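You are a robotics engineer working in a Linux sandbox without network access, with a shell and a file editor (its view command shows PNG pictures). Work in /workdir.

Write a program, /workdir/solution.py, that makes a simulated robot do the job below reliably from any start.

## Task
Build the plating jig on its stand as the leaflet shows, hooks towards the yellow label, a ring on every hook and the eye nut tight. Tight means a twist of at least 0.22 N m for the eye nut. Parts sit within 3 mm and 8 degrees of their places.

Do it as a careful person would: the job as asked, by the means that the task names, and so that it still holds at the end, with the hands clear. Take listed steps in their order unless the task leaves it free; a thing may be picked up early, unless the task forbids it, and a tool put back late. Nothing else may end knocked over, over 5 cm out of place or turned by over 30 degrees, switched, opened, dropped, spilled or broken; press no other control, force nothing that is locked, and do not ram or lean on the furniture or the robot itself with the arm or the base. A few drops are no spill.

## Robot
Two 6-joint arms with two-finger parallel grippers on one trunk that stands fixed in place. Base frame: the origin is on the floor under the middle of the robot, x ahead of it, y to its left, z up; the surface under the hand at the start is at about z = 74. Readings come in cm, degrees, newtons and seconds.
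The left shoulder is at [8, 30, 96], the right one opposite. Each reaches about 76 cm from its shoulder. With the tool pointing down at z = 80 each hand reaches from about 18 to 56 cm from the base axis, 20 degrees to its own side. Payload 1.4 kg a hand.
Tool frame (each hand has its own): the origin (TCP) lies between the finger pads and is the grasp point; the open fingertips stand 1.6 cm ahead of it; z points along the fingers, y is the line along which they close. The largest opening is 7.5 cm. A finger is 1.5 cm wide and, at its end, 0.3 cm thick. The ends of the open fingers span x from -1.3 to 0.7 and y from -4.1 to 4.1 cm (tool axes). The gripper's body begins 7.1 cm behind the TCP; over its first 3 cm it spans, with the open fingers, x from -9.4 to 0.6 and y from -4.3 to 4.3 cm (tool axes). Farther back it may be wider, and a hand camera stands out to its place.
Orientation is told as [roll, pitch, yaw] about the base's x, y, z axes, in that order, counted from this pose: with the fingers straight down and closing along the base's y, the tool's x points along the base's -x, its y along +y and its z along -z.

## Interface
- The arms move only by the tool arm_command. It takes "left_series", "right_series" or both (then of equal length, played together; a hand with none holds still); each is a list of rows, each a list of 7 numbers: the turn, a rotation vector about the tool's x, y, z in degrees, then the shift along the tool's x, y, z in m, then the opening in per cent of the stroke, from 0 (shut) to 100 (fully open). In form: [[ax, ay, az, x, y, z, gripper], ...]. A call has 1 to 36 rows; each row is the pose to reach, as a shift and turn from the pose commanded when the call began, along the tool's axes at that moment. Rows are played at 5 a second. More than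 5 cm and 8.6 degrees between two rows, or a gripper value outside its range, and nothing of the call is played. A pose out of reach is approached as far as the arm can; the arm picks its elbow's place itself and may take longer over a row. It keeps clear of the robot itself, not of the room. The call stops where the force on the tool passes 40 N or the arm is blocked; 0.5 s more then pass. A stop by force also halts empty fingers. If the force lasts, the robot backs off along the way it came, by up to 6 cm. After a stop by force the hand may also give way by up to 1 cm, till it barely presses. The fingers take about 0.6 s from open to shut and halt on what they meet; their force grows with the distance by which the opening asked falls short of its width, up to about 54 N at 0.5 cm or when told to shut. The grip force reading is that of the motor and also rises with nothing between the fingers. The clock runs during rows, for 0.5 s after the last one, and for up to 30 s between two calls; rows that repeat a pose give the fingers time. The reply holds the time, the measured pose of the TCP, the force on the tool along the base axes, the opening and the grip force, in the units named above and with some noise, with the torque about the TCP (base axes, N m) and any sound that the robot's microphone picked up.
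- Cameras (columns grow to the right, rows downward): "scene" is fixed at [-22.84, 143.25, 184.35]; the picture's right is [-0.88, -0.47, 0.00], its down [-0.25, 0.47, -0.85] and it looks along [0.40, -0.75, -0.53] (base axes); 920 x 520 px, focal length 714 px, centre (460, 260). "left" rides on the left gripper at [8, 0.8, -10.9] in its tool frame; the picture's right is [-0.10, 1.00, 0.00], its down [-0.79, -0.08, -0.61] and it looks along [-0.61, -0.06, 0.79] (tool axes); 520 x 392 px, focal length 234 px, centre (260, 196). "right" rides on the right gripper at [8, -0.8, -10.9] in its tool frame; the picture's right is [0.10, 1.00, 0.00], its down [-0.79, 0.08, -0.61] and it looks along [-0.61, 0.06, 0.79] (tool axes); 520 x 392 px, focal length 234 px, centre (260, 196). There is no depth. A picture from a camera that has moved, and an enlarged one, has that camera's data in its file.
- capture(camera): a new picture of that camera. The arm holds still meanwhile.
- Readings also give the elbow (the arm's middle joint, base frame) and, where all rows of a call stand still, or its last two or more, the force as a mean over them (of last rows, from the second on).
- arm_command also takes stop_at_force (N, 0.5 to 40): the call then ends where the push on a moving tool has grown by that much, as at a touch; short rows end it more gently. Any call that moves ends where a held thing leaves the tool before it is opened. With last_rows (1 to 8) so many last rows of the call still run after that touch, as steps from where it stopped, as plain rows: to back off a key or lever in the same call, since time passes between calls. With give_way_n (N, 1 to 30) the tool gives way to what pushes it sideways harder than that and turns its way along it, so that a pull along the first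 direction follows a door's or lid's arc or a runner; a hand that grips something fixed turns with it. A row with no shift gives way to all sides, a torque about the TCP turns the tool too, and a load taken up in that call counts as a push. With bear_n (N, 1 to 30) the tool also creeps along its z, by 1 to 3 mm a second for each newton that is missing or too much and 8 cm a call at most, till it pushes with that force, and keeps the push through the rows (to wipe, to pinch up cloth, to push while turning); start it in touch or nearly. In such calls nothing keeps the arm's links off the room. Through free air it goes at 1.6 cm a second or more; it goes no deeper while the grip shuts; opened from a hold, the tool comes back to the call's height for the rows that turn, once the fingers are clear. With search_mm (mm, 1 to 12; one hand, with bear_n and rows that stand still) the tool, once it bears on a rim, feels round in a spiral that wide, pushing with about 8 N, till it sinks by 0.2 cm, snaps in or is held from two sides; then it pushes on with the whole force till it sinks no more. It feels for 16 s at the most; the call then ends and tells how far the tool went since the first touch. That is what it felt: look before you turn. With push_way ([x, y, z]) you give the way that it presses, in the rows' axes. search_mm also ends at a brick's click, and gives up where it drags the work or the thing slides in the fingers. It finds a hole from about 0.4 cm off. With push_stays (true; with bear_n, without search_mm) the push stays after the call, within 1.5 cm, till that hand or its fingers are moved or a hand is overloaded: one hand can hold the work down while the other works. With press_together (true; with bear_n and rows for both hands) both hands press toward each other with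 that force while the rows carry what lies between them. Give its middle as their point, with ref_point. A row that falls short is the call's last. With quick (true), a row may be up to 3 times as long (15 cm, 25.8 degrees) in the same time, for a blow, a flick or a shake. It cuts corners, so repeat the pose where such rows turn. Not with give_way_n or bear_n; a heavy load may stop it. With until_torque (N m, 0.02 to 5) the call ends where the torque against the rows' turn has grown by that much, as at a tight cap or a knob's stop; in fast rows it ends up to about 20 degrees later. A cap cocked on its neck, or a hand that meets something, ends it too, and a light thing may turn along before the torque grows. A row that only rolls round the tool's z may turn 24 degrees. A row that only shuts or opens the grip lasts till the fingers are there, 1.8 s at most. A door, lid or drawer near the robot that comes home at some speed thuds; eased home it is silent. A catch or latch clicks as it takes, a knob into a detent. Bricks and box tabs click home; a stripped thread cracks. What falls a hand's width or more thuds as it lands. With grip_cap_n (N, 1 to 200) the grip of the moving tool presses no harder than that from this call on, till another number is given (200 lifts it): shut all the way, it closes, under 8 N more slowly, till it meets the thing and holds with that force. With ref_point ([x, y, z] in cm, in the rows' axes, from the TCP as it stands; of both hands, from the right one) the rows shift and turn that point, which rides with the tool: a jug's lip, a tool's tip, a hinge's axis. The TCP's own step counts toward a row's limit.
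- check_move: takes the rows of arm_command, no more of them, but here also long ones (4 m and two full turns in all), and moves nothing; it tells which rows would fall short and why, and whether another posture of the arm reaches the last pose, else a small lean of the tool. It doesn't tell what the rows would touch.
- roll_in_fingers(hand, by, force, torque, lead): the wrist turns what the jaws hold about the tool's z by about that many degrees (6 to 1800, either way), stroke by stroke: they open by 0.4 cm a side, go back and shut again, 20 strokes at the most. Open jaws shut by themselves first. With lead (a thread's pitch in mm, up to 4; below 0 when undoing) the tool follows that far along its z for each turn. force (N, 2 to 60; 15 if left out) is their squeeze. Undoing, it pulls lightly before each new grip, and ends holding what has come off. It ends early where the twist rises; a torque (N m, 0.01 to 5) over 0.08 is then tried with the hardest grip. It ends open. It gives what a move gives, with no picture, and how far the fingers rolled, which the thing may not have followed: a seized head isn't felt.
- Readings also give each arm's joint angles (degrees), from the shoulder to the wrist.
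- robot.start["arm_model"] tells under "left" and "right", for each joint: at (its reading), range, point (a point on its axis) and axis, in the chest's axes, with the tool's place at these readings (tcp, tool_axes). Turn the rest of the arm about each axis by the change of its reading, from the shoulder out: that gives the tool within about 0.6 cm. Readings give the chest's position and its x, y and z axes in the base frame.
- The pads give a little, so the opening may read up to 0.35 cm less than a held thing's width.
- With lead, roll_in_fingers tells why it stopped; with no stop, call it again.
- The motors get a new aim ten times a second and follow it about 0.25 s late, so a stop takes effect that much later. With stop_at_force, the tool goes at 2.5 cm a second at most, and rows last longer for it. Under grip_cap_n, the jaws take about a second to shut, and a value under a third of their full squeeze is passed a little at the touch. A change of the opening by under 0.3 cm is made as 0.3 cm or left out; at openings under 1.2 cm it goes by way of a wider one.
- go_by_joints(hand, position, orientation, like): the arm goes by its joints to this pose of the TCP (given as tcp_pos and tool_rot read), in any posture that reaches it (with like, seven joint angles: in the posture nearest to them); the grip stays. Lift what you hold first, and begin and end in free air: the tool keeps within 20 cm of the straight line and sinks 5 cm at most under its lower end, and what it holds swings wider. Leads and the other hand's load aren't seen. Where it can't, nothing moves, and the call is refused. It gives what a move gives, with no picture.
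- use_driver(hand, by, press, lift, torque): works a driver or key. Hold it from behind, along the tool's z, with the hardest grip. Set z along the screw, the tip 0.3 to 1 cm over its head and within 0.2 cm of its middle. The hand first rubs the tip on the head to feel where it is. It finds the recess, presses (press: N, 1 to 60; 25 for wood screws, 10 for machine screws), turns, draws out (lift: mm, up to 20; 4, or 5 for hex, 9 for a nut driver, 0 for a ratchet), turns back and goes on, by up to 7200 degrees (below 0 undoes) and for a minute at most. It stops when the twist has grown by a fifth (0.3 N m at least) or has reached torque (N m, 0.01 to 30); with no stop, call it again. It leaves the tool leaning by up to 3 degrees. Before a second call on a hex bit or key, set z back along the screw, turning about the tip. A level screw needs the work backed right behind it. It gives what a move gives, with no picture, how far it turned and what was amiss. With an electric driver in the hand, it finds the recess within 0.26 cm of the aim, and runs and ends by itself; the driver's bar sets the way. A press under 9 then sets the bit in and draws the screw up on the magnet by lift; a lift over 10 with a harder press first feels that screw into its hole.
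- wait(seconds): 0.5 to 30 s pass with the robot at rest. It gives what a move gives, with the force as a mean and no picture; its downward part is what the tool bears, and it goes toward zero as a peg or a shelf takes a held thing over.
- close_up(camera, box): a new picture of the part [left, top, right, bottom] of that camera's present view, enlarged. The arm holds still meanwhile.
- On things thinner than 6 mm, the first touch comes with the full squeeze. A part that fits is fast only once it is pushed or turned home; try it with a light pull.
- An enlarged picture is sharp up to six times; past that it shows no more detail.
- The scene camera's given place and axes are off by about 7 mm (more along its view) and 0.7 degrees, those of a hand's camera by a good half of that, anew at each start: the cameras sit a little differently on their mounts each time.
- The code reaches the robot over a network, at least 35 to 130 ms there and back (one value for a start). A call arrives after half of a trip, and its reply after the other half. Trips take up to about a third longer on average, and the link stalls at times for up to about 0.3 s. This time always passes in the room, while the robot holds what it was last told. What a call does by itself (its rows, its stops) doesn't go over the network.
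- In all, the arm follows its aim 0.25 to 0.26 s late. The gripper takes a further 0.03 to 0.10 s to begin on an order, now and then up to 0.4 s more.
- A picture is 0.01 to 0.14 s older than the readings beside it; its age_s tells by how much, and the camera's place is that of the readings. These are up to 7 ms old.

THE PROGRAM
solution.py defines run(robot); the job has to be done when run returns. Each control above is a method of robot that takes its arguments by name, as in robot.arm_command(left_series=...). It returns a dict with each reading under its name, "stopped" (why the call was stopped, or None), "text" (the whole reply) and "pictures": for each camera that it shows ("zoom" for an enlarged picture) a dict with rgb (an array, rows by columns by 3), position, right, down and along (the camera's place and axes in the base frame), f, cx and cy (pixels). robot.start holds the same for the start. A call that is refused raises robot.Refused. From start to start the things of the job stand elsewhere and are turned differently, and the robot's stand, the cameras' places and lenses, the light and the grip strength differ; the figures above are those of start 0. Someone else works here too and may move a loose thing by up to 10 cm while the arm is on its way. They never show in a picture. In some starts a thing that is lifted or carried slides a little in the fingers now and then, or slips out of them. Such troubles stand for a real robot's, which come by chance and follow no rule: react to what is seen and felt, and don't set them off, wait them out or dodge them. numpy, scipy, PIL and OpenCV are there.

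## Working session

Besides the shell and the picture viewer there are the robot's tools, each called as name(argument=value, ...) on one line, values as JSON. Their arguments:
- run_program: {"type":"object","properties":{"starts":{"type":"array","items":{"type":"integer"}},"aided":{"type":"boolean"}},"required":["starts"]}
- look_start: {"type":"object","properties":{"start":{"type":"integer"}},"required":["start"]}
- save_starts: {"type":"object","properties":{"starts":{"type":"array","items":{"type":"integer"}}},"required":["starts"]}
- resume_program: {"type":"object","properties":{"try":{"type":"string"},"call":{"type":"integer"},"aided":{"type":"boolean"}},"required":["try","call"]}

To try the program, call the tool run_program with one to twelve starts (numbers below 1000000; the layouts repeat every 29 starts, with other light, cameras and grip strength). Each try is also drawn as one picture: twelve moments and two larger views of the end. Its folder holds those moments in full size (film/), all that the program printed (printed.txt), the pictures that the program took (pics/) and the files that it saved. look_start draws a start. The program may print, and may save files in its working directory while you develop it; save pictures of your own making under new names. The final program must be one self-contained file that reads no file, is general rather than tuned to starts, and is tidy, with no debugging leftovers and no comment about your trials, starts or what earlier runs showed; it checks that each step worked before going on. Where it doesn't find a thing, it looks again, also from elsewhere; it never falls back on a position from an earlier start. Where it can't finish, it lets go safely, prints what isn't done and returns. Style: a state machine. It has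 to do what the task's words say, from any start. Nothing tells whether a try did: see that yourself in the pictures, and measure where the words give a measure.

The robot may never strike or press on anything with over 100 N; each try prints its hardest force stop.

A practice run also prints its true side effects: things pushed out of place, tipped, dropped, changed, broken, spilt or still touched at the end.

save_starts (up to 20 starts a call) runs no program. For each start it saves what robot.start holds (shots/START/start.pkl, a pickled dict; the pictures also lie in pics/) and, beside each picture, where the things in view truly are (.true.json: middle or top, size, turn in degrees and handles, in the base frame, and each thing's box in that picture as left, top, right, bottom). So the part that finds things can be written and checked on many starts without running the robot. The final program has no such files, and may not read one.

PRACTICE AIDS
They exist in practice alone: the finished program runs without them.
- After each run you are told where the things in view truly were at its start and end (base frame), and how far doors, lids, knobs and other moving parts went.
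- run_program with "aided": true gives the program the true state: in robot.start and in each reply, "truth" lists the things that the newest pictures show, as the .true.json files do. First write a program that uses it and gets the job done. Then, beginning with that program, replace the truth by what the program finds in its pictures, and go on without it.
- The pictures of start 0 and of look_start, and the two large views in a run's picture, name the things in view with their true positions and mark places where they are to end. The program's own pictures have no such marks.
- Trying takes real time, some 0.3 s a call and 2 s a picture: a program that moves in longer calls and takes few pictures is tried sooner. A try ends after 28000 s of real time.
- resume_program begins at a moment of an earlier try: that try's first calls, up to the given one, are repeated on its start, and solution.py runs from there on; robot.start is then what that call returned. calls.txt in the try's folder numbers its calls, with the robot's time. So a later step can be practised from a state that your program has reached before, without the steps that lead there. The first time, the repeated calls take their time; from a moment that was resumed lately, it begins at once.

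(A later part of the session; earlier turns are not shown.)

```bash
cd /workdir; cat src/f_plan.py
```

```text
# ---------------------------------------------------------------- grasps, places and plans

STAND_OFF, LIFT = 4.0, 3.0
WIDE_GAPE, NUT_PILOT = 5.4, 0.65
THREAD_LEAD, THREAD_TRAVEL = 0.16, 1120
NUT_SEAT = STUD_FOOT + WASHER_HEIGHT
Hold = namedtuple("Hold", "pose width cost lifts shallow", defaults=(True, False))
Plan = namedtuple("Plan", "hand thing grasp hold berth")
Swing = namedtuple("Swing", "hand pitch middle half flat")


def hold(point, azimuth, pitch, spot, width, cost=0.0, lifts=True, roll=0.0):
    """A grasp, in the thing's frame, that brings a spot (x, z) of the tool to the point."""
    return Hold(shift(*point) @ pointing(azimuth, pitch, roll) @ shift(-spot[0], 0, -spot[1]), width, cost, lifts)


def low_tip(pitch):
    """The spot of the fingertip that comes nearest to the table."""
    return 0.6 * min(pitch / 30, 1), 1.6


def bar_holds():
    """By the hub from the hooks' side, to build with; by the hub otherwise, to turn; by an arm or hook, to drag."""
    holds = [hold((-0.55 * side, 0, 0.25 + 1.17 * math.sin(math.radians(pitch))), 90 - 90 * side, pitch,
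                  (-0.55, 1.6), 2.8, 0.2) for side in (1, -1) for pitch in (30, 44, 47, 50, 53)]
    for azimuth in (90, -90):
        holds += [hold((0, 0, 0.3), azimuth, pitch, low_tip(pitch), 2.8) for pitch in (0, 15, 30, 45)]
        holds += [hold((0, y, 0.3), azimuth, pitch, low_tip(pitch), 1.04, 0.5, False)
                  for y in (-9.5, -6.5, 6.5, 9.5) for pitch in (15, 30, 45)]
        holds += [hold((0, math.copysign(10, -azimuth), 0.3), azimuth + skew, pitch, low_tip(pitch), 1.04, cost, False)
                  for skew, pitch, cost in ((0, 50, 1), (14, 45, 3), (-14, 45, 3), (27, 42, 5), (-27, 42, 5))]
    holds += [each._replace(pose=shift(z=HUB_HEIGHT) @ turn("x", 180) @ each.pose) for each in holds if each.lifts]
    pinches = [(-2.6, 0.05, 35, 0, 1), (-2.6, 0.05, 50, 0, 1), (-3.1, 0.25, 52, 0, 2)]
    pinches += [(-2.9, 0.3, 55, sign * roll, roll / 8) for roll in (15, 25) for sign in (1, -1)]
    return holds + [hold((x, y, z), 0, pitch, low_tip(pitch), 0.56, cost, False, roll)
                    for y in HOOK_PLACES for x, z, pitch, roll, cost in pinches]


def nut_holds():
    """By the eye, flat or across; by the collar, for a nut that has toppled."""
    holds = [hold((0, 0, EYE_CENTRE), azimuth, pitch, (0, 0.2), width, cost)
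             for azimuth, width, cost in ((90, 0.7, 0), (0, 3.4, 1.5)) for pitch in (25, 40, 48, 54, 57)]
    return holds + [hold((0, 0, 0.9), azimuth, pitch, (0, 1.1), 2.4, 2.5)
                    for azimuth in (0, 90) for pitch in (52, 58, 64)]


def ring_holds(kind):
    """Pinches of the wire: skewed about it, leaning along it, and more or less deep between the fingers."""
    line, thickness, _ = SHAPES[kind].wire
    places = (-0.7, 0, 0.7) if kind == "triangle ring" else (0,)
    upright = itertools.product(places, range(-45, 46, 15), range(-60, 61, 20), (0.75, 1.0))
    skewed = itertools.product((0,), (-90, -75, -60, 60, 75, 90), (-45, -25, 0, 25, 45), (0.9, 1.35))
    holds = []
    for along, twist, lean, depth in itertools.chain(upright, skewed):
        T = (turn("x", 180) @ shift(0, along, -line[:, 2].min()) @ turn("y", twist) @ pointing(90, lean)
             @ shift(0.1, 0, -depth))
        if hand_shape(2 * thickness + 0.35).distance(carry(inverse(T), line)).min() > thickness - 0.02:
            cost = (twist / 60) ** 2 + (lean / 110) ** 2 + 1.2 * (depth - 0.75)
            holds.append(Hold(T, 2 * thickness, cost, shallow=depth > 1.2))
    return holds


HOLDS = {
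    "tube": [hold((0, 0, z), 0, pitch, (0, 0.9), 2.8) for pitch in (0, 25, 45, 52, 58, 64) for z in (1.0, 1.5)],
    "bar": bar_holds(),
    "washer": [hold((0, 0, -WASHER_HEIGHT / 2), 0, pitch, low_tip(pitch), 2.8, pitch / 100)
               for pitch in (0, 20, 35, 42, 50, 55)],
    "nut": nut_holds(),
    **{kind: ring_holds(kind) for kind in RING_KINDS},
}


@lru_cache(maxsize=None)
def symmetries(kind):
    """Turns after which a thing looks the same."""
    if kind in RING_KINDS:
        spins, flip = turn("x", np.arange(0, 360, 120 if kind == "triangle ring" else 15)), turn("z", 180)
    elif kind in ("tube", "washer"):
        spins, flip = turn("z", np.arange(0, 360, 12)), turn("x", 180)
    else:
        return turn("z", [0, 180] if kind == "nut" else [0])
    return np.concatenate([spins, spins @ flip])


class Berth:
    """A place for a thing on an anchor (None: the table), the poses that will do there, and the way in.

    The way is a list of moves of the goal in the anchor's frame, from the stand-off to where the hand lets go.
    A part that is lost within the catchment, along x and y, may have dropped into the berth.
    """

    catchment = (2.2, 3.5)

    def __init__(self, kind, anchor, rest, way, slack):
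        self.kind, self.anchor, self.rest, self.way, self.slack = kind, anchor, rest, way, slack
        self.goals, self.costs, self.thing = rest @ symmetries(kind), 0.0, None

    def base(self):
        return np.eye(4) if self.anchor is None else self.anchor.world()

    def place(self):
        return self.base() @ self.rest


class PostBerth(Berth):
    """A place on the post, at a level above the table; entry is the rise at which the part clears the stud."""

    catchment = (10.0, 10.0)

    def __init__(self, kind, stand, level):
        self.entry = STUD_TOP - level
        way = shift(z=np.r_[self.entry + 1.8, np.linspace(self.entry, 0, int(self.entry / 5) + 2)])
        super().__init__(kind, stand, shift(z=level - SHAPES[kind].corners[0, 2]), way,
                         spread(0.05, 0.05, 0.1, 1.5, 1.5, 2.5))


class NutBerth(PostBerth):
    """Where the nut starts on the thread: best so that it comes tight with its eye edge-on to the shoulder."""

    def __init__(self, stand, shoulder):
        super().__init__("nut", stand, STUD_TOP - NUT_PILOT)
        yaws, facing = np.arange(0, 360, 5), azimuth_of(-carry(inverse(stand.world()), shoulder))
        self.goals, self.slack = self.rest @ turn("z", yaws), spread(0.03, 0.03, 0.2, 0.7, 0.7, 15)
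        self.costs = 6 * np.cos(np.radians(yaws - THREAD_TRAVEL + 20 - facing)) ** 2


class HookBerth(Berth):
    """A ring's place on a hook; the ring may come in swung a little about the hook's dip."""

    def __init__(self, kind, bar, place):
        line, thickness, _ = SHAPES[kind].wire
        drop = 2.0 if kind == "triangle ring" else math.sqrt((line[0, 1] - thickness) ** 2 - 0.28 ** 2)
        way = shift([-3.3, -2.0, -1.1, 0, 0], 0, [drop + 0.72, drop + 0.72, drop + 0.68, drop + 0.1, 0.2])
        self.dip, swings = shift(DIP_X, place, DIP_Z), np.array([0, -7, 7, -14, 14])
        super().__init__(kind, bar, self.dip @ shift(z=-drop), way, spread(0.25, 0.1, 0.08, 4, 3, 8))
        self.goals = ((self.dip @ turn("y", swings) @ shift(z=-drop))[:, None] @ symmetries(kind)).reshape(-1, 4, 4)
        self.costs = np.repeat((swings / 11) ** 2, len(symmetries(kind)))


def post_berths(stand, shoulder):
    """The places on the post, from the bottom up."""
    berths, level = [], PLATE_TOP
    for kind in ("tube", "bar") * 3 + ("washer",):
        berths.append(PostBerth(kind, stand, level))
        level += np.ptp(SHAPES[kind].corners[:, 2])
    return berths + [NutBerth(stand, shoulder)]


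def table_berth(kind, rest, way=shift(z=[LIFT, 0.05])):
    return Berth(kind, None, rest, way, in_own_axes(ON_TABLE + LEVEL, pose(rest[:3, :3], (0, 0, 0))))


def lift_for(thing):
    """How far a thing is raised once it is gripped."""
    return {"hand": 0.0, "bar": 0.5}.get(thing.support(), LIFT)


class Planner:
    """Rates grasps by the joints' spare travel and the room round the hand; below zero means impossible.

    So that a step that failed is tried another way, a whim above zero rates the holds partly by chance, and postures
    in which an arm has failed twice are shunned.
    """

    def __init__(self, bench):
        self.bench, self.whim, self.failures = bench, 0.0, []

    def rate(self, hand, stages, costs, left_out=()):
        """Score of each candidate; a stage holds their tool poses and openings at one moment."""
        least_spare, least_room = (3, 0.2) if hand.load is None else (1, 0.05)
        alive, spare, joints = np.flatnonzero(np.isfinite(costs)), np.full(len(costs), 25.0), []
        failures = np.reshape([angles for each, angles in self.failures if each is hand], (-1, 6))
        for tools, _ in stages:
            joints.append(np.zeros((len(costs), 6)))
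            joints[-1][alive], left = hand.solve(tools[alive])
            spare[alive] = np.minimum(spare[alive], left)
            alive = alive[(spare[alive] > least_spare) & ((cdist(joints[-1][alive], failures) < 15).sum(1) < 2)]
        ease = 15 + 1.5 * np.sqrt(np.maximum(spare, 0) / 25) - costs
        alive = alive[np.argsort(-ease[alive] + RANDOM.uniform(0, 1, len(alive)))][:700]
        room = np.full(len(costs), 1.5)
        for (_, openings), angles in zip(stages, joints):
            if len(alive):
                found = self.bench.clearance(hand, angles[alive], openings[alive], left_out, alone=True)
                room[alive] = np.minimum(room[alive], found)
                alive = alive[room[alive] > least_room]
        score = np.full(len(costs), -np.inf)
        score[alive] = ease[alive] + 1.2 * np.log(room[alive])
        return score

    def picks(self, hand, thing, T, wanted=True, dragging=False):
        """For each hold, the score of the best way to take the thing at T, and that grasp."""
        holds = HOLDS[thing.kind]
        grasps = symmetries(thing.kind) @ np.array([hold.pose for hold in holds])[:, None]
        tools = (shift(z=0.4 * thing.propped) @ T @ grasps).reshape(-1, 4, 4)
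        apt = np.array([(hold.lifts or dragging) and (thing.parent is None or not hold.shallow) for hold in holds])
        costs = [hold.cost for hold in holds] + RANDOM.uniform(0, self.whim, len(holds))
        costs, widths = (np.repeat(each, grasps.shape[1])
                         for each in (np.where(apt & wanted, costs, np.inf), [hold.width for hold in holds]))
        stages = [(tools @ shift(z=-STAND_OFF * share), widths + GAPE) for share in (0, 0.5, 1)]
        stages += [(tools, widths + 0.7), (shift(z=0 if dragging else lift_for(thing)) @ tools, widths)]
        score = self.rate(hand, stages, costs, [thing]).reshape(len(holds), -1)
        return score.max(1), grasps[np.arange(len(holds)), score.argmax(1)]

    def places(self, hand, berth, holds, wanted=True, left_out=()):
        """For each hold, the score of the best way into the berth, and that goal."""
        goals = (berth.goals @ np.array([hold.pose for hold in holds])[:, None]).reshape(-1, 4, 4)
        widths = np.repeat([hold.width for hold in holds], len(berth.goals))
        costs = np.where(wanted, np.zeros(len(holds)), np.inf)[:, None] + berth.costs + np.zeros(len(berth.goals))
        way = berth.base() @ berth.way
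        last = way[-1] @ goals
        stages = [(last, widths + LET_GO)] + [(move @ goals, widths) for move in way[:-1]]
        stages.append((last @ shift(z=-STAND_OFF), widths + LET_GO))
        score = self.rate(hand, stages, costs.ravel(), left_out).reshape(len(holds), -1)
        return score.max(1), berth.goals[score.argmax(1)]

    def deliver(self, hand, berths):
        """The best of the berths for what a hand holds, and the goal there; None if it can reach none."""
        held = [hand.hold._replace(pose=inverse(hand.load.T))]
        options = [(*self.places(hand, berth, held), berth) for berth in berths]
        options = [(score[0], berth, goals[0]) for score, goals, berth in options if score[0] > 0]
        return max(options, key=lambda option: option[0])[1:] if options else None

    def later_picks(self, hand, thing, T, wanted=True):
        """The scores that the holds will have once the jig stands."""
        self.bench.foreseen = [(JIG, stand.world()) for stand in self.bench.all_of("stand")]
        scores = self.picks(hand, thing, T, wanted)[0]
        self.bench.foreseen = []
        return scores

    def hemmed_in(self, thing):
        """Whether neither hand could lift the thing once the jig stands."""
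        return not any(np.isfinite(self.later_picks(hand, thing, thing.world())).any() for hand in self.bench.hands)

    def clearing_plans(self, parts):
        """Plans that take a part off another on which it has fallen."""
        def overlap(lifted, other):
            balls, T = load_balls(lifted.kind), inverse(other.world()) @ shift(z=[0.8, 1.6, 2.4]) @ lifted.world()
            return max((balls[:, 3] - other.shape.distance(points)).max() for points in carry(T, balls[:, :3]))

        for upper, lower in itertools.permutations([part for part in parts if part.parent is None], 2):
            if upper.tries["moved"] < 3 and overlap(lower, upper) > max(overlap(upper, lower), 0.3):
                yield self.move(upper, lambda spot: 1)

    def ring_plans(self, rings, berths):
        """Plans, best first and None where there is none, that take one of the rings to a hook or on its way."""
        yield self.direct(rings, berths)
        yield from (self.fetch(ring, berths[0]) for ring in rings)

    def stack_plans(self, parts, berths):
        """Plans, best first and None where there is none, that lead to a part in the first of the post's berths.

        Parts that the jig would hem in are used first, or are moved out before the next bar goes on.
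        """
        kind, berth_for = berths[0].kind, {berth.kind: berth for berth in berths[::-1]}
        hemmed = [part for part in parts if part.kind in berth_for and part.tries["moved"] < 5 and self.hemmed_in(part)]
        first = self.direct([part for part in hemmed if part.kind == kind], berths[:1])
        for part in hemmed if kind == "bar" else []:
            if first is None or part is not first.thing:
                yield self.relay(part, berth_for[part.kind]) or self.bring_near(part)
        yield first
        parts = [part for part in parts if part.kind == kind]
        yield self.direct(parts, berths[:1])
        yield from (self.relay(part, berths[0]) for part in parts)
        yield from (self.bring_near(part) for part in parts)

    def direct(self, things, berths):
        """A plan that takes one of the things to one of the berths and leaves good plans for the other berths."""
        holds = HOLDS[berths[0].kind]
        scores, plans = np.full((len(berths), max(len(things), len(berths))), -100.0), {}
        for hand in self.bench.hands if things else []:
            picks = [self.picks(hand, thing, thing.world()) for thing in things]
            wanted = np.any([np.isfinite(score) for score, _ in picks], 0)
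            for row, berth in enumerate(berths if wanted.any() else []):
                placing = self.places(hand, berth, holds, wanted, things if len(things) == 1 else ())[0]
                for column, (picking, grasps) in enumerate(picks):
                    best = np.argmax(picking + placing)
                    if picking[best] + placing[best] > scores[row, column]:
                        scores[row, column] = picking[best] + placing[best]
                        plans[row, column] = Plan(hand, things[column], grasps[best], holds[best], berth)
        pairs = [pair for pair in zip(*linear_sum_assignment(-scores)) if pair in plans]
        return plans[max(pairs, key=scores.__getitem__)] if pairs else None

    def fetch(self, thing, berth):
        """A plan that takes the thing with the best hold there is, whether or not that suits the berth."""
        options = [(*self.picks(hand, thing, thing.world()), hand) for hand in self.bench.hands]
        score, grasps, hand = max(options, key=lambda option: option[0].max())
        best = score.argmax()
        return Plan(hand, thing, grasps[best], HOLDS[thing.kind][best], berth) if score[best] > 0 else None

    def handover(self, giver, berths):
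        """Joint angles at which a hand best holds out its ring, and the plan of the hand that takes it."""
        bench, ring, taker = self.bench, giver.load, giver.partner
        holds = HOLDS[ring.kind]
        ends = np.array([self.places(taker, berth, holds, left_out=[ring])[0] for berth in berths])
        lows, highs = (32, -10, TABLE + 12, -30, 20, -100), (48, 10, TABLE + 30, 100, 100, 100)
        x, y, z, inward, pitch, roll = RANDOM.uniform(lows, highs, (600, 6)).T
        joints, spare = giver.solve(shift(x, y, z) @ pointing(-giver.sign * inward, pitch, roll))
        joints = joints[spare > 12]
        joints, options = joints[bench.clearance(giver, joints, loaded=True, alone=True) > 2.5], []
        for count, angles in enumerate(joints[:40]):
            bench.giver = giver.parts(angles) + [(CAMERA, giver.frames(angles)[-1])]
            onward = ends.max(0) if count < 25 and np.isfinite(ends).any() else np.zeros(len(holds))
            picking, grasps = self.picks(taker, ring, giver.frames(angles)[-1] @ ring.T, np.isfinite(onward))
            best = np.argmax(picking + onward)
            plan = Plan(taker, ring, grasps[best], holds[best], berths[ends[:, best].argmax()])
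            options += [(picking[best] + onward[best], angles, plan)] if picking[best] > 0 else []
            if len(options) >= 6:
                break
        bench.giver = []
        return max(options, key=lambda option: option[0])[1:] if options else None

    def swing(self, nut, flat):
        """The best way to swing a hand round the nut's eye, or None.

        A wide swing allows a quarter turn from any start; a flat one is short and begins flat on the eye.
        """
        eye, half, options = carry(nut.world(), (0, 0, EYE_CENTRE)), 20 if flat else 50, []
        for hand in self.bench.hands:
            middles = (azimuth_of(nut.world()[:, 0]) + np.array([95, -85]) - half if flat else
                       azimuth_of(eye - hand.origin[:3, 3]) + np.arange(-20, 21, 10))
            pitches, middles = (grid.ravel() for grid in np.meshgrid(np.arange(25, 86, 5), middles))
            tools = [shift(*eye) @ pointing(middles + aside, pitches) for aside in (half, 0, -half)]
            stages = [(T, np.full(len(T), WIDE_GAPE)) for T in tools + [tools[0] @ shift(z=-STAND_OFF)] * flat]
            score = self.rate(hand, stages, np.abs(pitches - 55) / 50, [nut])
            options += [(score.max(), Swing(hand, pitches[score.argmax()], middles[score.argmax()], half, flat))]
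        score, swing = max(options, key=lambda option: option[0])
        return swing if score > 0 else None

    def free_spots(self, thing, count, rest=None):
        """Resting poses with room round them, on the part of the table where the parts were seen.

        A bar that lies upside down can be turned only as far as on to its back.
        """
        overturned = thing.kind == "bar" and thing.world()[2, 2] < -0.5
        rest = resting(thing.kind, overturned)[-1] if rest is None else rest
        balls, edges = load_balls(thing.kind), self.bench.edges
        places = RANDOM.uniform([25, -35, -180], [65, 65, 180], (60 * count, 3))
        places = places[np.argsort(np.linalg.norm(places[:, :2] - thing.world()[:2, 3], axis=1)
                                   * RANDOM.uniform(0.3, 1, len(places)))]
        spots = shift(*places[:, :2].T, TABLE) @ turn("z", places[:, 2]) @ rest
        points = carry(spots, balls[:, :3])
        room = 4 - (points[..., :2] @ edges[:, :2].T + edges[:, 2]).max(2)
        for shape, T in self.bench.solids(thing):
            room = np.minimum(room, shape.distance(carry(inverse(T), points).reshape(-1, 3)).reshape(room.shape))
        return spots[(room - balls[:, 3]).min(1) > 3.0][:count]

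    def aside(self, hand):
        """A berth on the table for what a hand holds: in its resting pose if that can be, else as it is held."""
        thing, balls = hand.load, load_balls(hand.load.kind)
        tilted = pose(thing.world()[:3, :3], (0, 0, 0))
        as_held = shift(z=(balls[:, 3] - carry(tilted, balls[:, :3])[:, 2]).max()) @ tilted
        for rest in (None, as_held):
            for spot in self.free_spots(thing, 60, rest):
                berth = table_berth(thing.kind, spot)
                if self.deliver(hand, [berth]):
                    return berth
        return None

    def relay(self, thing, berth):
        """A plan that sets the thing down where a hand can then take it to the berth."""
        hands = self.bench.hands
        ends = [self.places(hand, berth, HOLDS[thing.kind], left_out=[thing])[0] for hand in hands]
        return self.move(thing, lambda spot: max((self.later_picks(hand, thing, spot, np.isfinite(end)) + end).max()
                                                 for hand, end in zip(hands, ends)))

    def bring_near(self, thing):
        """A plan that sets the thing down where clearly more holds reach it, or else drags it nearer."""
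        def holds_at(T):
            return sum(np.isfinite(self.later_picks(hand, thing, T)).sum() for hand in self.bench.hands)

        needed = holds_at(thing.world()) + 2
        return self.move(thing, lambda spot: holds_at(spot) - needed) or self.drag(thing)

    def move(self, thing, worth):
        """A plan that sets the thing down on a free spot whose worth is above zero."""
        holds, hands, options = HOLDS[thing.kind], self.bench.hands, []
        picks = [self.picks(hand, thing, thing.world()) for hand in hands]
        for spot in self.free_spots(thing, 150) if np.isfinite([score for score, _ in picks]).any() else []:
            onward, stop = worth(spot), table_berth(thing.kind, spot)
            for hand, (picking, grasps) in zip(hands, picks) if onward > 0 else []:
                total = picking + self.places(hand, stop, holds, np.isfinite(picking), [thing])[0]
                best = total.argmax()
                if total[best] > 0:
                    options.append((onward + total[best], Plan(hand, thing, grasps[best], holds[best], stop)))
            if len(options) >= 6:
                break
        return max(options, key=lambda option: option[0])[1] if options else None

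    def drag(self, thing):
        """A plan that pulls a far thing along the table towards the robot."""
        holds, T, balls = HOLDS[thing.kind], thing.world(), load_balls(thing.kind)
        for length, aside, hand in itertools.product((12, 7, 4), (0, 25, -25, 50, -50), self.bench.hands):
            picking, grasps = self.picks(hand, thing, T, dragging=True)
            pull = length * turn("z", azimuth_of(hand.origin[:3, 3] - T[:3, 3]) + aside)[:3, 0]
            stop = table_berth(thing.kind, shift(*pull) @ T, shift(*np.outer(-pull, [0.6, 0.3, 0])))
            swept = carry(stop.way @ stop.rest, balls[:, :3]).reshape(-1, 3)
            if min(shape.distance(carry(inverse(place), swept)).min() for shape, place in self.bench.solids(thing)) > 2:
                total = picking + self.places(hand, stop, holds, np.isfinite(picking), [thing])[0]
                if total.max() > 0:
                    return Plan(hand, thing, grasps[total.argmax()], holds[total.argmax()]._replace(lifts=False), stop)
        return None
```

```bash
cd /workdir; head -n 330 src/g_job.py
```

```text
# ---------------------------------------------------------------- the job

FIRST_LOOKOUTS = ((52, 15), (52, 45), (52, -10))
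LOOKOUTS = ((-17, 5), (-15, 35), (8, 33), (0, 0), (-15, -26), (2, -28), (10, -10), (-22, -8), (12, 14), (-5, 20))
AROUND = ((0, 0), (-10, 0), (0, 14), (0, -14), (10, 0))
IN_GRIP = spread(0.12, 0.03, 0.12, 1.0, 2.0, 1.0)
RING_IN_GRIP = spread(0.15, 0.04, 0.15, 5.0, 4.0, 3.0)
SLIDING = spread(0.4, 0.05, 0.4, 5.0, 10.0, 4.0)
DROPPED_IN_SLOT = spread(0.15, 1.2, 0.04, 2.0, 5.0, 1.0)
ASKEW = 6.5
FIRM_TWIST, ENOUGH_TWIST, FULL_TWIST = 0.15, 0.3, 0.35
PATIENCE, MOST_STEPS = 9, 700


class Builder:
    """The state machine: each state does its step, checks it and returns the next state."""

    def __init__(self, robot):
        self.bench = Bench(robot)
        self.planner = Planner(self.bench)
        self.berths, self.given_up, self.inspected = [], [], False
        self.plan, self.goal, self.escape = None, None, []
        self.troubles = self.searches = 0
        self.swing, self.wound, self.undoing, self.firm, self.idle_twists = None, 0.0, False, False, [0.1]

    def run(self):
        state = self.survey
        for _ in range(MOST_STEPS):
            try:
                state = state()
            except (Trouble, ArithmeticError, LookupError, ValueError) as trouble:
                print(f"{state.__name__}: {trouble}")
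                self.troubles += 1
                self.planner.failures += [] if self.plan is None else [(self.plan.hand, self.plan.hand.goal)]
                state = self.recover if self.troubles < 2 * PATIENCE else None
            if state is None:
                break
        self.finish()

    # ------------------------------------------------------------ finding

    def near_stand(self, offset):
        return self.bench.all_of("stand")[0].world()[:2, 3] + offset

    def scan_spot(self, spot, fallen):
        """Scans a part of the table with a hand that can see it."""
        bench, (x, y) = self.bench, spot
        points = block((x - 4, x + 4), (y - 4, y + 4), (TABLE + 1,))
        for hand in bench.hands[::1 if y > 5 else -1]:
            bench.park(hand.partner)
            if bench.go_and_see(hand, points, (28, 40) if fallen else (38, 52), (40, 75) if x > 45 else (58, 80),
                                left_out=bench.things, alone=True):
                bench.scan(hand, points, fallen)
                return

    def survey(self):
        bench = self.bench
        for hand in bench.hands:
            if hand.pose()[2, 3] < TABLE + 20:
                hand.line(shift(-8, 0, 14) @ hand.pose(), 1.0)
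                bench.park(hand)
        for spot in FIRST_LOOKOUTS * 3:
            if not bench.all_of("stand"):
                self.scan_spot(spot + 2 * RANDOM.normal(size=2), False)
        for count, offset in enumerate(LOOKOUTS * 3 * len(bench.all_of("stand"))):
            if count < 5 or bench.missing():
                self.scan_spot(self.near_stand(offset) + RANDOM.normal(size=2) * count / 8, False)
        return self.begin if bench.all_of("stand") and bench.all_of("leaflet") else None

    def begin(self):
        corners = np.vstack([carry(T, shape.corners) for shape, T in self.bench.solids()])
        self.bench.surveyed, self.bench.edges = True, ConvexHull(corners[:, :2]).equations
        stand = self.bench.all_of("stand")[0]
        nearer = min(self.bench.hands, key=lambda hand: apart(hand.origin, stand.world())[0])
        self.berths = post_berths(stand, nearer.origin[:3, 3])
        return self.choose

    def seek(self, thing):
        """Looks at a thing from up to three sides, with empty hands; says whether it is where it should be."""
        bench = self.bench
        for elevations, aside in (((12, 42), 0), ((40, 70), 25), ((20, 55), -25)):
            points = thing.corners()
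            for hand in bench.hands[::1 if points[0, 1] > 5 else -1]:
                azimuths = azimuth_of(points[0] - hand.origin[:3, 3]) / 2 + aside + np.array([-25, 25])
                if bench.go_and_see(hand, points, (22, 36), elevations, azimuths, [thing.parent, thing], alone=True):
                    if bench.look_at(hand, thing):
                        return True
                    break
        return False

    def dropped_in(self, thing):
        """Looks whether a lost part has dropped into a berth, or a slot of the rack, right below it."""
        slots = [Berth(kind, rack, slot, None, DROPPED_IN_SLOT)
                 for kind, slot in RING_SLOTS for rack in self.bench.all_of("rack")]
        last_seen = thing.world()
        for berth in self.next_berths() + slots:
            if berth.kind == thing.kind and np.all(np.abs(berth.place() - last_seen)[:2, 3] < berth.catchment):
                thing.put(berth.anchor, berth.rest, berth.slack)
                if self.seek(thing):
                    if berth not in slots:
                        self.fill(berth, thing)
                    return
        thing.lose(last_seen)

    def search(self):
        """Looks for parts that have moved or fallen: where they were last, round there, then all over the table."""
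        bench = self.bench
        self.searches += 1
        lost = [thing for thing in bench.things if thing.lost and not thing.sought]
        for thing in lost:
            self.dropped_in(thing)
            thing.sought = True
        kinds = {thing.kind for thing in lost} or set(bench.missing())
        spots = [thing.world()[:2, 3] + offset for thing in lost for offset in AROUND]
        for spot in spots + [self.near_stand(offset) for offset in LOOKOUTS]:
            if kinds.intersection(bench.missing()):
                self.scan_spot(spot + self.searches * RANDOM.normal(size=2), True)
        for berth in self.berths:
            if berth.thing is not None and berth.thing.lost and berth.kind not in bench.missing():
                berth.thing = None
        return self.choose

    # ------------------------------------------------------------ choosing

    def empty_berths(self):
        return [berth for berth in self.berths if berth.thing is None and berth not in self.given_up]

    def next_berths(self):
        """The empty berths of the leaflet's next step."""
        empty = self.empty_berths()
        return [berth for berth in empty if berth is empty[0] or berth.kind == empty[0].kind in RING_KINDS]

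    def loose(self, *kinds):
        """The parts of these kinds that are still to be used, nearest first."""
        placed = [berth.thing for berth in self.berths]
        parts = [thing for kind in kinds for thing in self.bench.all_of(kind)
                 if thing not in placed and not thing.tries["given up"]]
        return sorted(parts, key=lambda thing: thing.world()[0, 3])

    def choose(self):
        berths = self.next_berths()
        if any(thing.lost and not thing.sought for thing in self.bench.things):
            return self.search
        if not berths:
            return None if self.inspected else self.inspect
        things = self.loose(berths[0].kind)
        if not things and self.searches < 2:
            return self.search
        if self.troubles >= PATIENCE:
            return self.give_up
        if things and things[0].kind == "nut" and things[0].support() == "stand":
            return self.face_nut
        self.planner.whim = np.clip(0.5 * (self.troubles - 1), 0, 2)
        plans = (self.planner.ring_plans(things, berths) if berths[0].kind in RING_KINDS else
                 self.planner.stack_plans(self.loose(*STACK_KINDS), self.empty_berths()))
        clearing = self.planner.clearing_plans(self.loose(*STACK_KINDS, *RING_KINDS))
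        self.plan = next(filter(None, itertools.chain(clearing, plans)), None)
        return self.rethink if self.plan is None else self.reach

    def rethink(self):
        """No plan was found; postures that have failed get another chance."""
        self.troubles += 1 if self.planner.failures else PATIENCE // 3
        self.planner.failures = []
        return self.choose

    def give_up(self):
        """Goes on without one ring; without a part of the stack nothing more can be built."""
        berths = self.next_berths()
        self.given_up += berths[:1] if berths[0].kind in RING_KINDS else self.berths
        if self.plan is not None and self.plan.thing.kind == berths[0].kind:
            self.plan.thing.tries["given up"] += 1
        self.troubles = 0
        return self.choose

    # ------------------------------------------------------------ picking

    def reach(self):
        """Brings the open hand before the part and looks whether that is still as planned."""
        bench, (hand, thing, grasp, hold, _) = self.bench, self.plan
        hand.opening, planned = hold.width + GAPE, thing.world() @ grasp
        bench.make_room(hand, planned @ shift(z=[-STAND_OFF, 0]))
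        bench.travel(hand, planned @ shift(z=-STAND_OFF))
        thing.stir(0.3)
        if not bench.look_at(hand, thing):
            if thing.support() == "table" or thing.support() != "hand" and not self.seek(thing):
                thing.lose(thing.world())
            raise Trouble(f"the {thing.kind} does not show before the hand")
        distance, angle = apart(planned, thing.world() @ grasp)
        if distance > 1.2 or angle > 12:
            raise Trouble(f"the {thing.kind} is not as it was seen")
        return self.grasp

    def grasp(self):
        hand, thing, grasp, hold, _ = self.plan
        self.escape = [hand.pose()]
        hand.line(thing.world() @ grasp @ shift(z=-1.5), 0.4)
        self.bench.look_at(hand, thing)
        T = shift(z=-0.12 * min(thing.tries["missed"], 2) * (thing.support() == "table")) @ thing.world() @ grasp
        hand.line(T, 0.2, free=False)
        back = unit(-T[:3, 2] + [0, 0, 0.5 * (thing.support() == "table")])
        hand.settle(T, 1.2 * back, np.array([0.2, 0.2, 0.2]))
        if np.linalg.norm(hand.miss(T)) > 0.6:
            hand.adrift = True
            raise Trouble(f"the fingers did not get round the {thing.kind}")
        error = step_of(inverse(hand.pose()) @ thing.world() @ grasp)
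        if not max(hold.width - 0.5, 0.1) < hand.grip(0, 4) < hold.width + 0.4:
            thing.tries["missed"] += hand.width < hold.width
            raise Trouble(f"the {thing.kind} is not between the fingers")
        thing.tries["missed"] = 0
        held, support = nudge(error * [1, 0, 1, 0, 1, 0]) @ inverse(grasp), thing.support()
        thing.put(hand.tool, held, in_own_axes(RING_IN_GRIP if thing.kind in RING_KINDS else IN_GRIP, held),
                  in_own_axes(SLIDING, held))
        hand.load, hand.hold, self.escape = thing, hold, []
        if support == "hand":
            return self.part_hands
        if not hold.lifts:
            return self.pull
        return self.straighten if support == "bar" else self.lift

    def lift(self):
        """Raises the part. A ring that binds in its slot is held loosely and wagged, or else left there."""
        hand, thing = self.plan.hand, self.plan.thing
        start = hand.pose()
        T = shift(z=LIFT) @ start
        hand.line(T, 0.3, free=False)
        if hand.miss(T)[2] < -LIFT / 2:
            hand.grip(0, 2, LOOSE_SQUEEZE)
            hand.stir_round(T, 0.35, 0.0)
            hand.grip(0, 3)
            thing.stir(0.7)
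        if hand.miss(T)[2] < -LIFT / 2:
            hand.line(start, 0.2, free=False)
            hand.load, self.escape = None, [start @ shift(z=-STAND_OFF)]
            thing.lose(thing.world())
            raise Trouble(f"the {thing.kind} does not come up")
        self.bench.look(hand, [thing])
        return self.bring

    def pull(self):
        self.goal = self.plan.berth.rest
        self.plan.hand.line(self.way_in()[-1], 0.25, free=False)
        return self.release

    def offer(self):
        """Holds a ring out for the other hand, which takes it in a way that suits a hook."""
        bench, (giver, ring, *_) = self.bench, self.plan
        ring.tries["offered"] += 1
        self.troubles += ring.tries["offered"] > 2
        found = self.planner.handover(giver, self.next_berths()) if ring.tries["offered"] % 5 else None
        if found is None:
            return self.put_aside
        joints, plan = found
        bench.park(plan.hand)
        bench.travel(giver, giver.frames(joints)[-1])
        held, (azimuth, elevation) = ring.T, bearing(ring.world()[:3, 0] * np.sign(ring.world()[1, 0] * giver.sign))
        if bench.go_and_see(plan.hand, ring.corners(), (20, 34), elevation + np.array([-35, 35]),
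                            azimuth + np.array([-40, 40]), [ring]):
            ring.stir(0.5)
            bench.look(plan.hand, [ring])
        bench.look(giver, [ring])
        if apart(held, ring.T)[0] > 0.6:
            return self.offer
        self.plan, bench.giver = plan, giver.parts() + [(CAMERA, giver.pose())]
        return self.reach

    def part_hands(self):
        taker, giver = self.plan.hand, self.plan.hand.partner
        giver.load, self.bench.giver = None, []
        giver.grip(giver.hold.width + LET_GO, 3)
        giver.line(giver.pose() @ shift(z=-2 * STAND_OFF), 0.3)
        self.bench.park(giver)
        self.bench.look(taker, [taker.load])
        return self.bring

    # ------------------------------------------------------------ placing

    def way_in(self):
        """The tool's poses on the way into the berth, by the newest beliefs."""
        return self.plan.berth.base() @ self.plan.berth.way @ self.goal @ inverse(self.plan.thing.T)

    def bring(self):
        """Carries the part to where the way into a berth begins."""
        hand, thing, _, _, berth = self.plan
        berths = [each for each in self.next_berths() if each.kind == thing.kind and self.troubles < PATIENCE]
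        found = self.planner.deliver(hand, [berth] if berth.anchor is None else berths)
        if found is None:
            return self.offer if thing.kind in RING_KINDS and berths else self.put_aside
        berth, self.goal = found
        self.plan = self.plan._replace(berth=berth)
        self.bench.make_room(hand, self.way_in()[:1])
        self.bench.travel(hand, self.way_in()[0])
        if berth.anchor is None:
            return self.set_down
        return self.hang if thing.kind in RING_KINDS else self.thread

    def watchers(self, points, azimuths, elevations, leeway):
        """The free hand, if it can be brought to see the points, if need be with some leeway, and the working one."""
        hand, thing, _, _, berth = self.plan
        other, left_out = hand.partner, [berth.anchor, thing]
        placed = any(self.bench.go_and_see(other, points, (22, 36 + wider / 3), elevations + wider * np.array([-0.3, 0.6]),
                                           azimuths + wider * np.array([-1, 1]), left_out) for wider in (0, leeway))
        return [other, hand] if placed else [hand]

    def watch_stud(self):
        """Looks at the stud and the part over it; says whether both showed."""
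        hand, thing, _, _, berth = self.plan
        azimuths = np.sort(azimuth_of(hand.pose()[:, 2]) + hand.sign * np.array([50, 105]))
        points = carry(berth.base(), block((-0.7, 0.7), (-0.7, 0.7), (STUD_TOP - 2.5, STUD_TOP + 3)))
        watchers = self.watchers(points, azimuths, (8, 35), 25)[::-1]
        return np.array([self.bench.look(each, [berth.anchor, thing], points) for each in watchers], bool).any(0).all()

    def thread(self):
        """Brings the part over the stud, then lowers it down the post."""
        hand, thing, _, _, berth = self.plan
        berth.anchor.stir(0.2)
        thing.stir(0.15)
        if not self.watch_stud():
            raise Trouble(f"the {thing.kind} does not show over the stud")
        tolerance = {"tube": 0.25, "bar": 0.15}.get(thing.kind, 0.08)
        for _ in range(3):
            T = self.on_post(berth.entry + 0.6)
            hand.line(T, 0.15)
            hand.settle(T, (0, 0, 1.2), np.array([tolerance, tolerance, 0.45]))
            self.watch_stud()
            if np.linalg.norm(hand.miss(self.on_post(0))[:2]) < 1.5 * tolerance:
                break
        self.escape = [self.way_in()[0]]
        if thing.kind == "nut":
```

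```bash
cd /workdir; tail -n +331 src/g_job.py
```

```text
            berth.rest, self.wound, self.undoing, self.firm = self.goal, 0.0, False, False
            self.lower(-0.25, 0.08, 0.5)
            return self.release
        self.lower(berth.entry - 1.0, 0.08, 0.6)
        return self.slide

    def slide(self):
        """Takes the part past the post's shoulder and down to its berth."""
        hand, berth = self.plan.hand, self.plan.berth
        self.bench.make_room(hand, self.way_in())
        stages = [(berth.entry - 3.4, 0.12, 0.7)] * int(berth.entry > 3.5)
        stages += [(rise, 0.35, 1.5) for rise in berth.way[2:-1, 2, 3]] + [(0, 0.3, 0.4)]
        for stage in stages:
            if not self.lower(*stage):
                break
        return self.release

    def on_post(self, rise):
        """The tool's pose when the part is so high above its berth."""
        return self.plan.berth.base() @ shift(z=rise) @ self.goal @ inverse(self.plan.thing.T)

    def lower(self, rise, pace, tolerance):
        """Lowers the part and says whether it got there; where it catches, stirs it with more and more pressure.

        A part that jams below the post's shoulder is held loosely, so that it can straighten itself.
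        """
        hand, T = self.plan.hand, self.on_post(rise)
        hand.line(T, pace, free=False)
        if hand.miss(T)[2] > tolerance and self.past_shoulder():
            hand.grip(0, 2, LOOSE_SQUEEZE)
            hand.line(T, 0.1, free=False)
        for radius, press in ((0.15, 0.7), (0.25, 1.5), (0.35, 2.0), (0.2, 4.0)):
            if hand.miss(T)[2] > tolerance:
                hand.stir_round(T, radius, press)
        if hand.miss(T)[2] > tolerance and not self.past_shoulder():
            raise Trouble(f"the {self.plan.thing.kind} does not go down the post")
        return hand.miss(T)[2] <= tolerance

    def past_shoulder(self):
        return self.plan.hand.miss(self.on_post(self.plan.berth.entry - 3.0))[2] < 0

    def watch_hook(self, whole_bar=False):
        """Looks at bar and ring, first from the front; says for each look whether they showed."""
        _, ring, _, _, berth = self.plan
        bar, seen = berth.anchor, []
        points = np.vstack([ring.corners(), carry(berth.place(), ring.shape.corners)])
        for hand in self.watchers(points, (-40, 40), (8, 40), 12):
            if whole_bar:
                self.bench.look(hand, [bar.parent, bar], bar.corners())
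            seen.append(self.bench.look(hand, [bar, ring], points, 2.5))
        return np.array(seen, bool)

    def way_over_hook(self):
        """The way in, but with the hook aimed at the middle of what the fingers leave open of the ring."""
        way, ring = self.way_in(), self.plan.thing
        outward = unit(self.goal[:3, :3] @ (carry(inverse(ring.T), (0, 0, 1.2)) * [0, 1, 1]))
        return shift(*np.outer([0.3, 0.3, 0.3, 0.15, 0], self.plan.berth.base()[:3, :3] @ outward).T) @ way

    def hang(self):
        """Slips the ring over its hook and looks whether it is round it."""
        hand, ring, _, _, berth = self.plan
        bar = berth.anchor
        bar.stir(0.8)
        for share in (0.2, 0.7, 0.7):
            held = ring.T
            ring.stir(share)
            if not self.watch_hook(whole_bar=True).any(0).all():
                raise Trouble(f"the {ring.kind} does not show before its hook")
            if apart(held, ring.T)[0] < 0.5:
                break
        way = self.way_over_hook()
        self.bench.make_room(hand, way)
        self.escape = [way[0]]
        hand.line(way[1], 0.15)
        hand.settle(way[1], -1.2 * berth.base()[:3, 0], np.array([0.5, 0.25, 0.25]))
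        self.escape = [way[2], way[0]]
        hand.trace(np.concatenate([between(hand.pose(), way[2]), between(way[2], way[3])]), 0.1, free=False)
        bar.stir(0.8)
        ring.stir(0.4)
        seen = self.watch_hook().any(0).all()
        x, y, z = (inverse(berth.base() @ berth.dip) @ ring.world())[:3, 3]
        if not seen or x < -0.65 or math.hypot(y, z) > 1.2:
            raise Trouble(f"the {ring.kind} did not go over its hook")
        return self.seat

    def straighten(self):
        """A ring that hung askew has been gripped again; this lifts it off the hook's dip, to seat it anew."""
        hand, ring, _, _, berth = self.plan
        berth.thing, seen = None, inverse(berth.base()) @ ring.world()
        self.goal = berth.goals[np.argmin([apart(seen, goal)[1] for goal in berth.goals] + 30 * berth.costs)]
        self.escape = list(self.way_over_hook()[[3, 2, 0]])
        hand.line(shift(z=0.6) @ self.way_in()[-1], 0.1, free=False)
        self.bench.look(hand, [berth.anchor, ring], ring.corners(), 2.5)
        return self.seat

    def seat(self):
        way = self.way_over_hook()
        self.escape = list(way[[3, 2, 0]])
        self.plan.hand.line(way[-1], 0.1, free=False)
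        return self.release

    def set_down(self):
        self.plan.thing.stir(0.15)
        self.bench.look(self.plan.hand, [self.plan.thing])
        self.plan.hand.line(self.way_in()[-1], 0.2, free=False)
        return self.release

    def put_aside(self):
        """Sets the held part on a free spot of the table, to take it anew."""
        berth = self.planner.aside(self.plan.hand)
        if berth is None:
            raise Trouble(f"there is no room for the {self.plan.thing.kind}")
        self.plan, self.troubles = self.plan._replace(berth=berth), self.troubles + 1
        return self.bring

    def release(self):
        hand, thing, _, hold, berth = self.plan
        hand.load, self.escape = None, [hand.pose() @ shift(z=-STAND_OFF)]
        thing.put(berth.anchor, berth.rest, berth.slack)
        hand.grip(hold.width + LET_GO, 3)
        self.back_out()
        return self.check_ring if thing.support() == "bar" else self.check

    def check(self):
        hand, thing, _, _, berth = self.plan
        if not (self.bench.look_at(hand, thing) or self.seek(thing)):
            thing.lose(thing.world())
            raise Trouble(f"the {thing.kind} does not show where it was put")
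        if berth.anchor is None:
            thing.tries["moved"] += 1
        else:
            self.fill(berth, thing)
        return self.choose

    def check_ring(self):
        """A ring counts as hung when it shows from the front; if it hangs askew, it is gripped once more."""
        _, ring, _, _, berth = self.plan
        berth.anchor.stir(0.4)
        self.fill(berth, ring)
        seen = self.watch_hook()[:-1, 1]
        if not (seen.any() or self.seek(ring)):
            ring.lose(ring.world())
            raise Trouble(f"the {ring.kind} is not on its hook")
        turned = np.degrees(rotation_vector(ring.T[:3, :3]))
        if math.hypot(turned[2], turned[0] * (ring.kind == "triangle ring")) > ASKEW and ring.tries["seated"] < 2:
            ring.tries["seated"] += 1
            self.plan = self.planner.direct([ring], [berth])
            return self.choose if self.plan is None else self.reach
        return self.choose

    def fill(self, berth, thing):
        """Books a part as placed; a bar brings four hooks. The nut counts only once it is tight."""
        if thing.kind != "nut":
            berth.thing, self.troubles, self.searches, self.inspected = thing, 0, 0, False
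            self.planner.failures = []
        if thing.kind == "bar":
            kind = RING_KINDS[sum(each.kind == "bar" and each.thing is not None for each in self.berths) - 1]
            after = self.berths.index(berth) + 1
            self.berths[after:after] = [HookBerth(kind, thing, place) for place in HOOK_PLACES]

    def inspect(self):
        """Looks once more at every ring, as later steps may have knocked one off."""
        hooks = [berth for berth in self.berths if berth.kind in RING_KINDS and berth.thing is not None]
        for berth in sorted(hooks, key=lambda berth: berth.rest[1, 3]):
            ring, sought = berth.thing, berth.thing.lost
            ring.put(berth.anchor, berth.rest, berth.slack)
            berth.anchor.stir(0.4)
            if not self.seek(ring):
                ring.lose(ring.world())
                ring.sought = sought
        self.inspected = True
        return self.choose

    # ------------------------------------------------------------ the nut

    def round_stud(self, T, degrees):
        """Poses that carry T clockwise round the stud, sinking with the thread."""
        base, angles = self.plan.berth.base(), np.linspace(0, degrees, int(abs(degrees) / 3) + 1)
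        return base @ shift(z=-THREAD_LEAD * angles / 360) @ turn("z", -angles) @ inverse(base) @ T

    def stroke(self):
        """Where the next stroke grips the nut's eye, flat or across, and how far it can turn from there."""
        nut, (_, pitch, middle, half, _), sense = self.plan.thing, self.swing, -1 if self.undoing else 1
        unused = (half + 5 + sense * (middle - azimuth_of(nut.world()[:, 0]))) % 90
        eye = carry(self.plan.berth.base(), (0, 0, nut.T[2, 3] + EYE_CENTRE))
        T = shift(*eye) @ pointing(middle + sense * (half + 5 - unused), pitch) @ shift(z=-0.2)
        return T, sense * max(2 * half - unused, 6)

    def face_nut(self):
        """Brings an open hand before the nut on the stud."""
        self.back_out()
        nut = self.loose("nut")[0]
        self.swing = self.firm and self.planner.swing(nut, True) or self.planner.swing(nut, False)
        if self.swing is None:
            return self.rethink
        hand = self.swing.hand
        self.plan = Plan(hand, nut, None, Hold(None, WIDE_GAPE - GAPE, 0), self.next_berths()[0])
        hand.opening = WIDE_GAPE
        self.bench.park(hand.partner)
        self.bench.travel(hand, self.stroke()[0] @ shift(z=-STAND_OFF))
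        self.bench.look_at(hand, nut)
        return self.wind

    def twist(self):
        return self.plan.hand.reply[self.plan.hand.side + "_wrist_torque"][2]

    def wind(self):
        """One stroke: the open hand swings back round the nut's eye, grips it and turns it."""
        hand, nut = self.plan.hand, self.plan.thing
        hand.line(self.stroke()[0], 1.0)
        self.escape = [hand.pose() @ shift(z=-STAND_OFF)]
        nut.stir(0.4)
        if not self.bench.look_at(hand, nut):
            nut.lose(nut.world())
            raise Trouble("the nut does not show on the stud")
        T, degrees = self.stroke()
        distance, angle = apart(hand.pose(), T)
        if distance > 0.35 or angle > 5:
            hand.line(T, 0.5)
        else:
            T = shift(*-hand.miss(T)) @ hand.pose()
        if hand.grip(0, 3) < 0.3:
            raise Trouble("the nut is not between the fingers")
        before = hand.pose()
        ran = hand.trace(self.round_stud(T, degrees), 0.55, free=False, press=1.0,
                         until_torque=0.6 if self.undoing else 0.27)
        self.book_turn(before)
        if not self.undoing and (not ran or self.twist() > np.median(self.idle_twists) + 0.12):
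            return self.tighten
        self.idle_twists += [] if self.undoing else [self.twist()]
        hand.grip(WIDE_GAPE, 3)
        self.undoing, self.firm = self.undoing and self.wound > -90 and ran, False
        return self.next_stroke()

    def next_stroke(self, afresh=False):
        if self.wound > 8 * 360 or self.plan.thing.tries["firm"] > 10:
            raise Trouble("the nut does not come tight")
        return self.face_nut if afresh or self.swing.flat else self.wind

    def book_turn(self, before):
        """Moves the nut by as much as the hand has turned it."""
        hand, nut, _, _, berth = self.plan
        turned = (azimuth_of(before[:, 1]) - azimuth_of(hand.pose()[:, 1]) + 180) % 360 - 180
        nut.T = berth.rest = shift(z=-THREAD_LEAD * turned / 360) @ nut.T @ turn("z", -turned)
        self.wound += turned
        self.escape = [hand.pose() @ shift(z=-STAND_OFF)]

    def tighten(self):
        """Turns on in small steps and reads the twist, less what the arm's own friction shows as twist.

        The eye would twist out of a grip across it, so a nut that has come firm is gripped flat for the rest.
        """
        hand, nut, _, _, berth = self.plan
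        before, twists = hand.pose(), [0.0]
        regrip = hand.width > 1.5 and self.planner.swing(nut, True) is not None
        path, spare = hand.solve(self.round_stud(before, 24)[1:])
        for goal in path[np.minimum.accumulate(spare) > 0]:
            hand.steer([goal] * 3, free=False)
            twists.append(self.twist() - np.median(self.idle_twists))
            slack = len(twists) > 3 and twists[-1] < max(max(twists) - 0.07, 0.08)
            if slack or twists[-1] > (FIRM_TWIST if regrip else FULL_TWIST):
                break
        hand.line(hand.pose(), 0.3, free=False)
        self.book_turn(before)
        hand.grip(WIDE_GAPE, 3)
        self.firm = max(twists) > FIRM_TWIST
        if regrip or max(twists) < ENOUGH_TWIST - 0.01 * min(nut.tries["firm"], 5):
            nut.tries["firm"] += self.firm
            return self.next_stroke(afresh=regrip and self.firm)
        if self.wound < 540 and nut.T[2, 3] > NUT_SEAT + 0.25:
            self.undoing, self.firm = True, False
            raise Trouble("the nut binds above its seat")
        berth.thing, self.troubles = nut, 0
        self.back_out()
        return self.choose

    # ------------------------------------------------------------ when things go wrong, and the end

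    def back_out(self):
        """Leaves a tight place by the poses noted on the way in."""
        while self.escape:
            try:
                self.plan.hand.line(self.escape.pop(0), 0.25, free=False)
            except Trouble as trouble:
                print(f"backing out: {trouble}")

    def recover(self):
        """Backs out, then goes on with the part if it is still held."""
        if not self.berths:
            return self.survey
        if self.escape and self.plan.hand.load is None:
            self.plan.hand.grip(self.plan.hold.width + GAPE, 3)
        self.back_out()
        self.bench.giver = []
        for hand in self.bench.hands:
            if hand.load is not None:
                hand.grip(0)
                self.plan = Plan(hand, hand.load, None, hand.hold, self.plan.berth)
                return self.bring if hand.hold.lifts else self.release
        return self.choose

    def finish(self):
        """Lets go of what is still held, takes the hands clear and tells what is not done."""
        self.bench.giver = []
        for hand in self.bench.hands:
            try:
                if hand.load is not None:
                    height, hand.load = hand.load.corners()[:, 2].min() - TABLE, None
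                    hand.line(shift(z=-height) @ hand.pose(), 0.2, free=False, stop_at_force=20)
                    hand.grip(hand.hold.width + GAPE, 3)
                self.bench.park(hand)
            except Trouble as trouble:
                print(f"the {hand.side} hand is not clear: {trouble}")
        left = Counter(berth.kind for berth in self.berths if berth.thing is None or berth.thing.lost)
        if not self.berths:
            print("Not done: nothing is built, as the stand or the leaflet was not found.")
        elif left:
            print("Not done:", ", ".join(f"{count} x {kind}" for kind, count in left.items()))
        else:
            print("The jig is built.")


def run(robot):
    Builder(robot).run()
```

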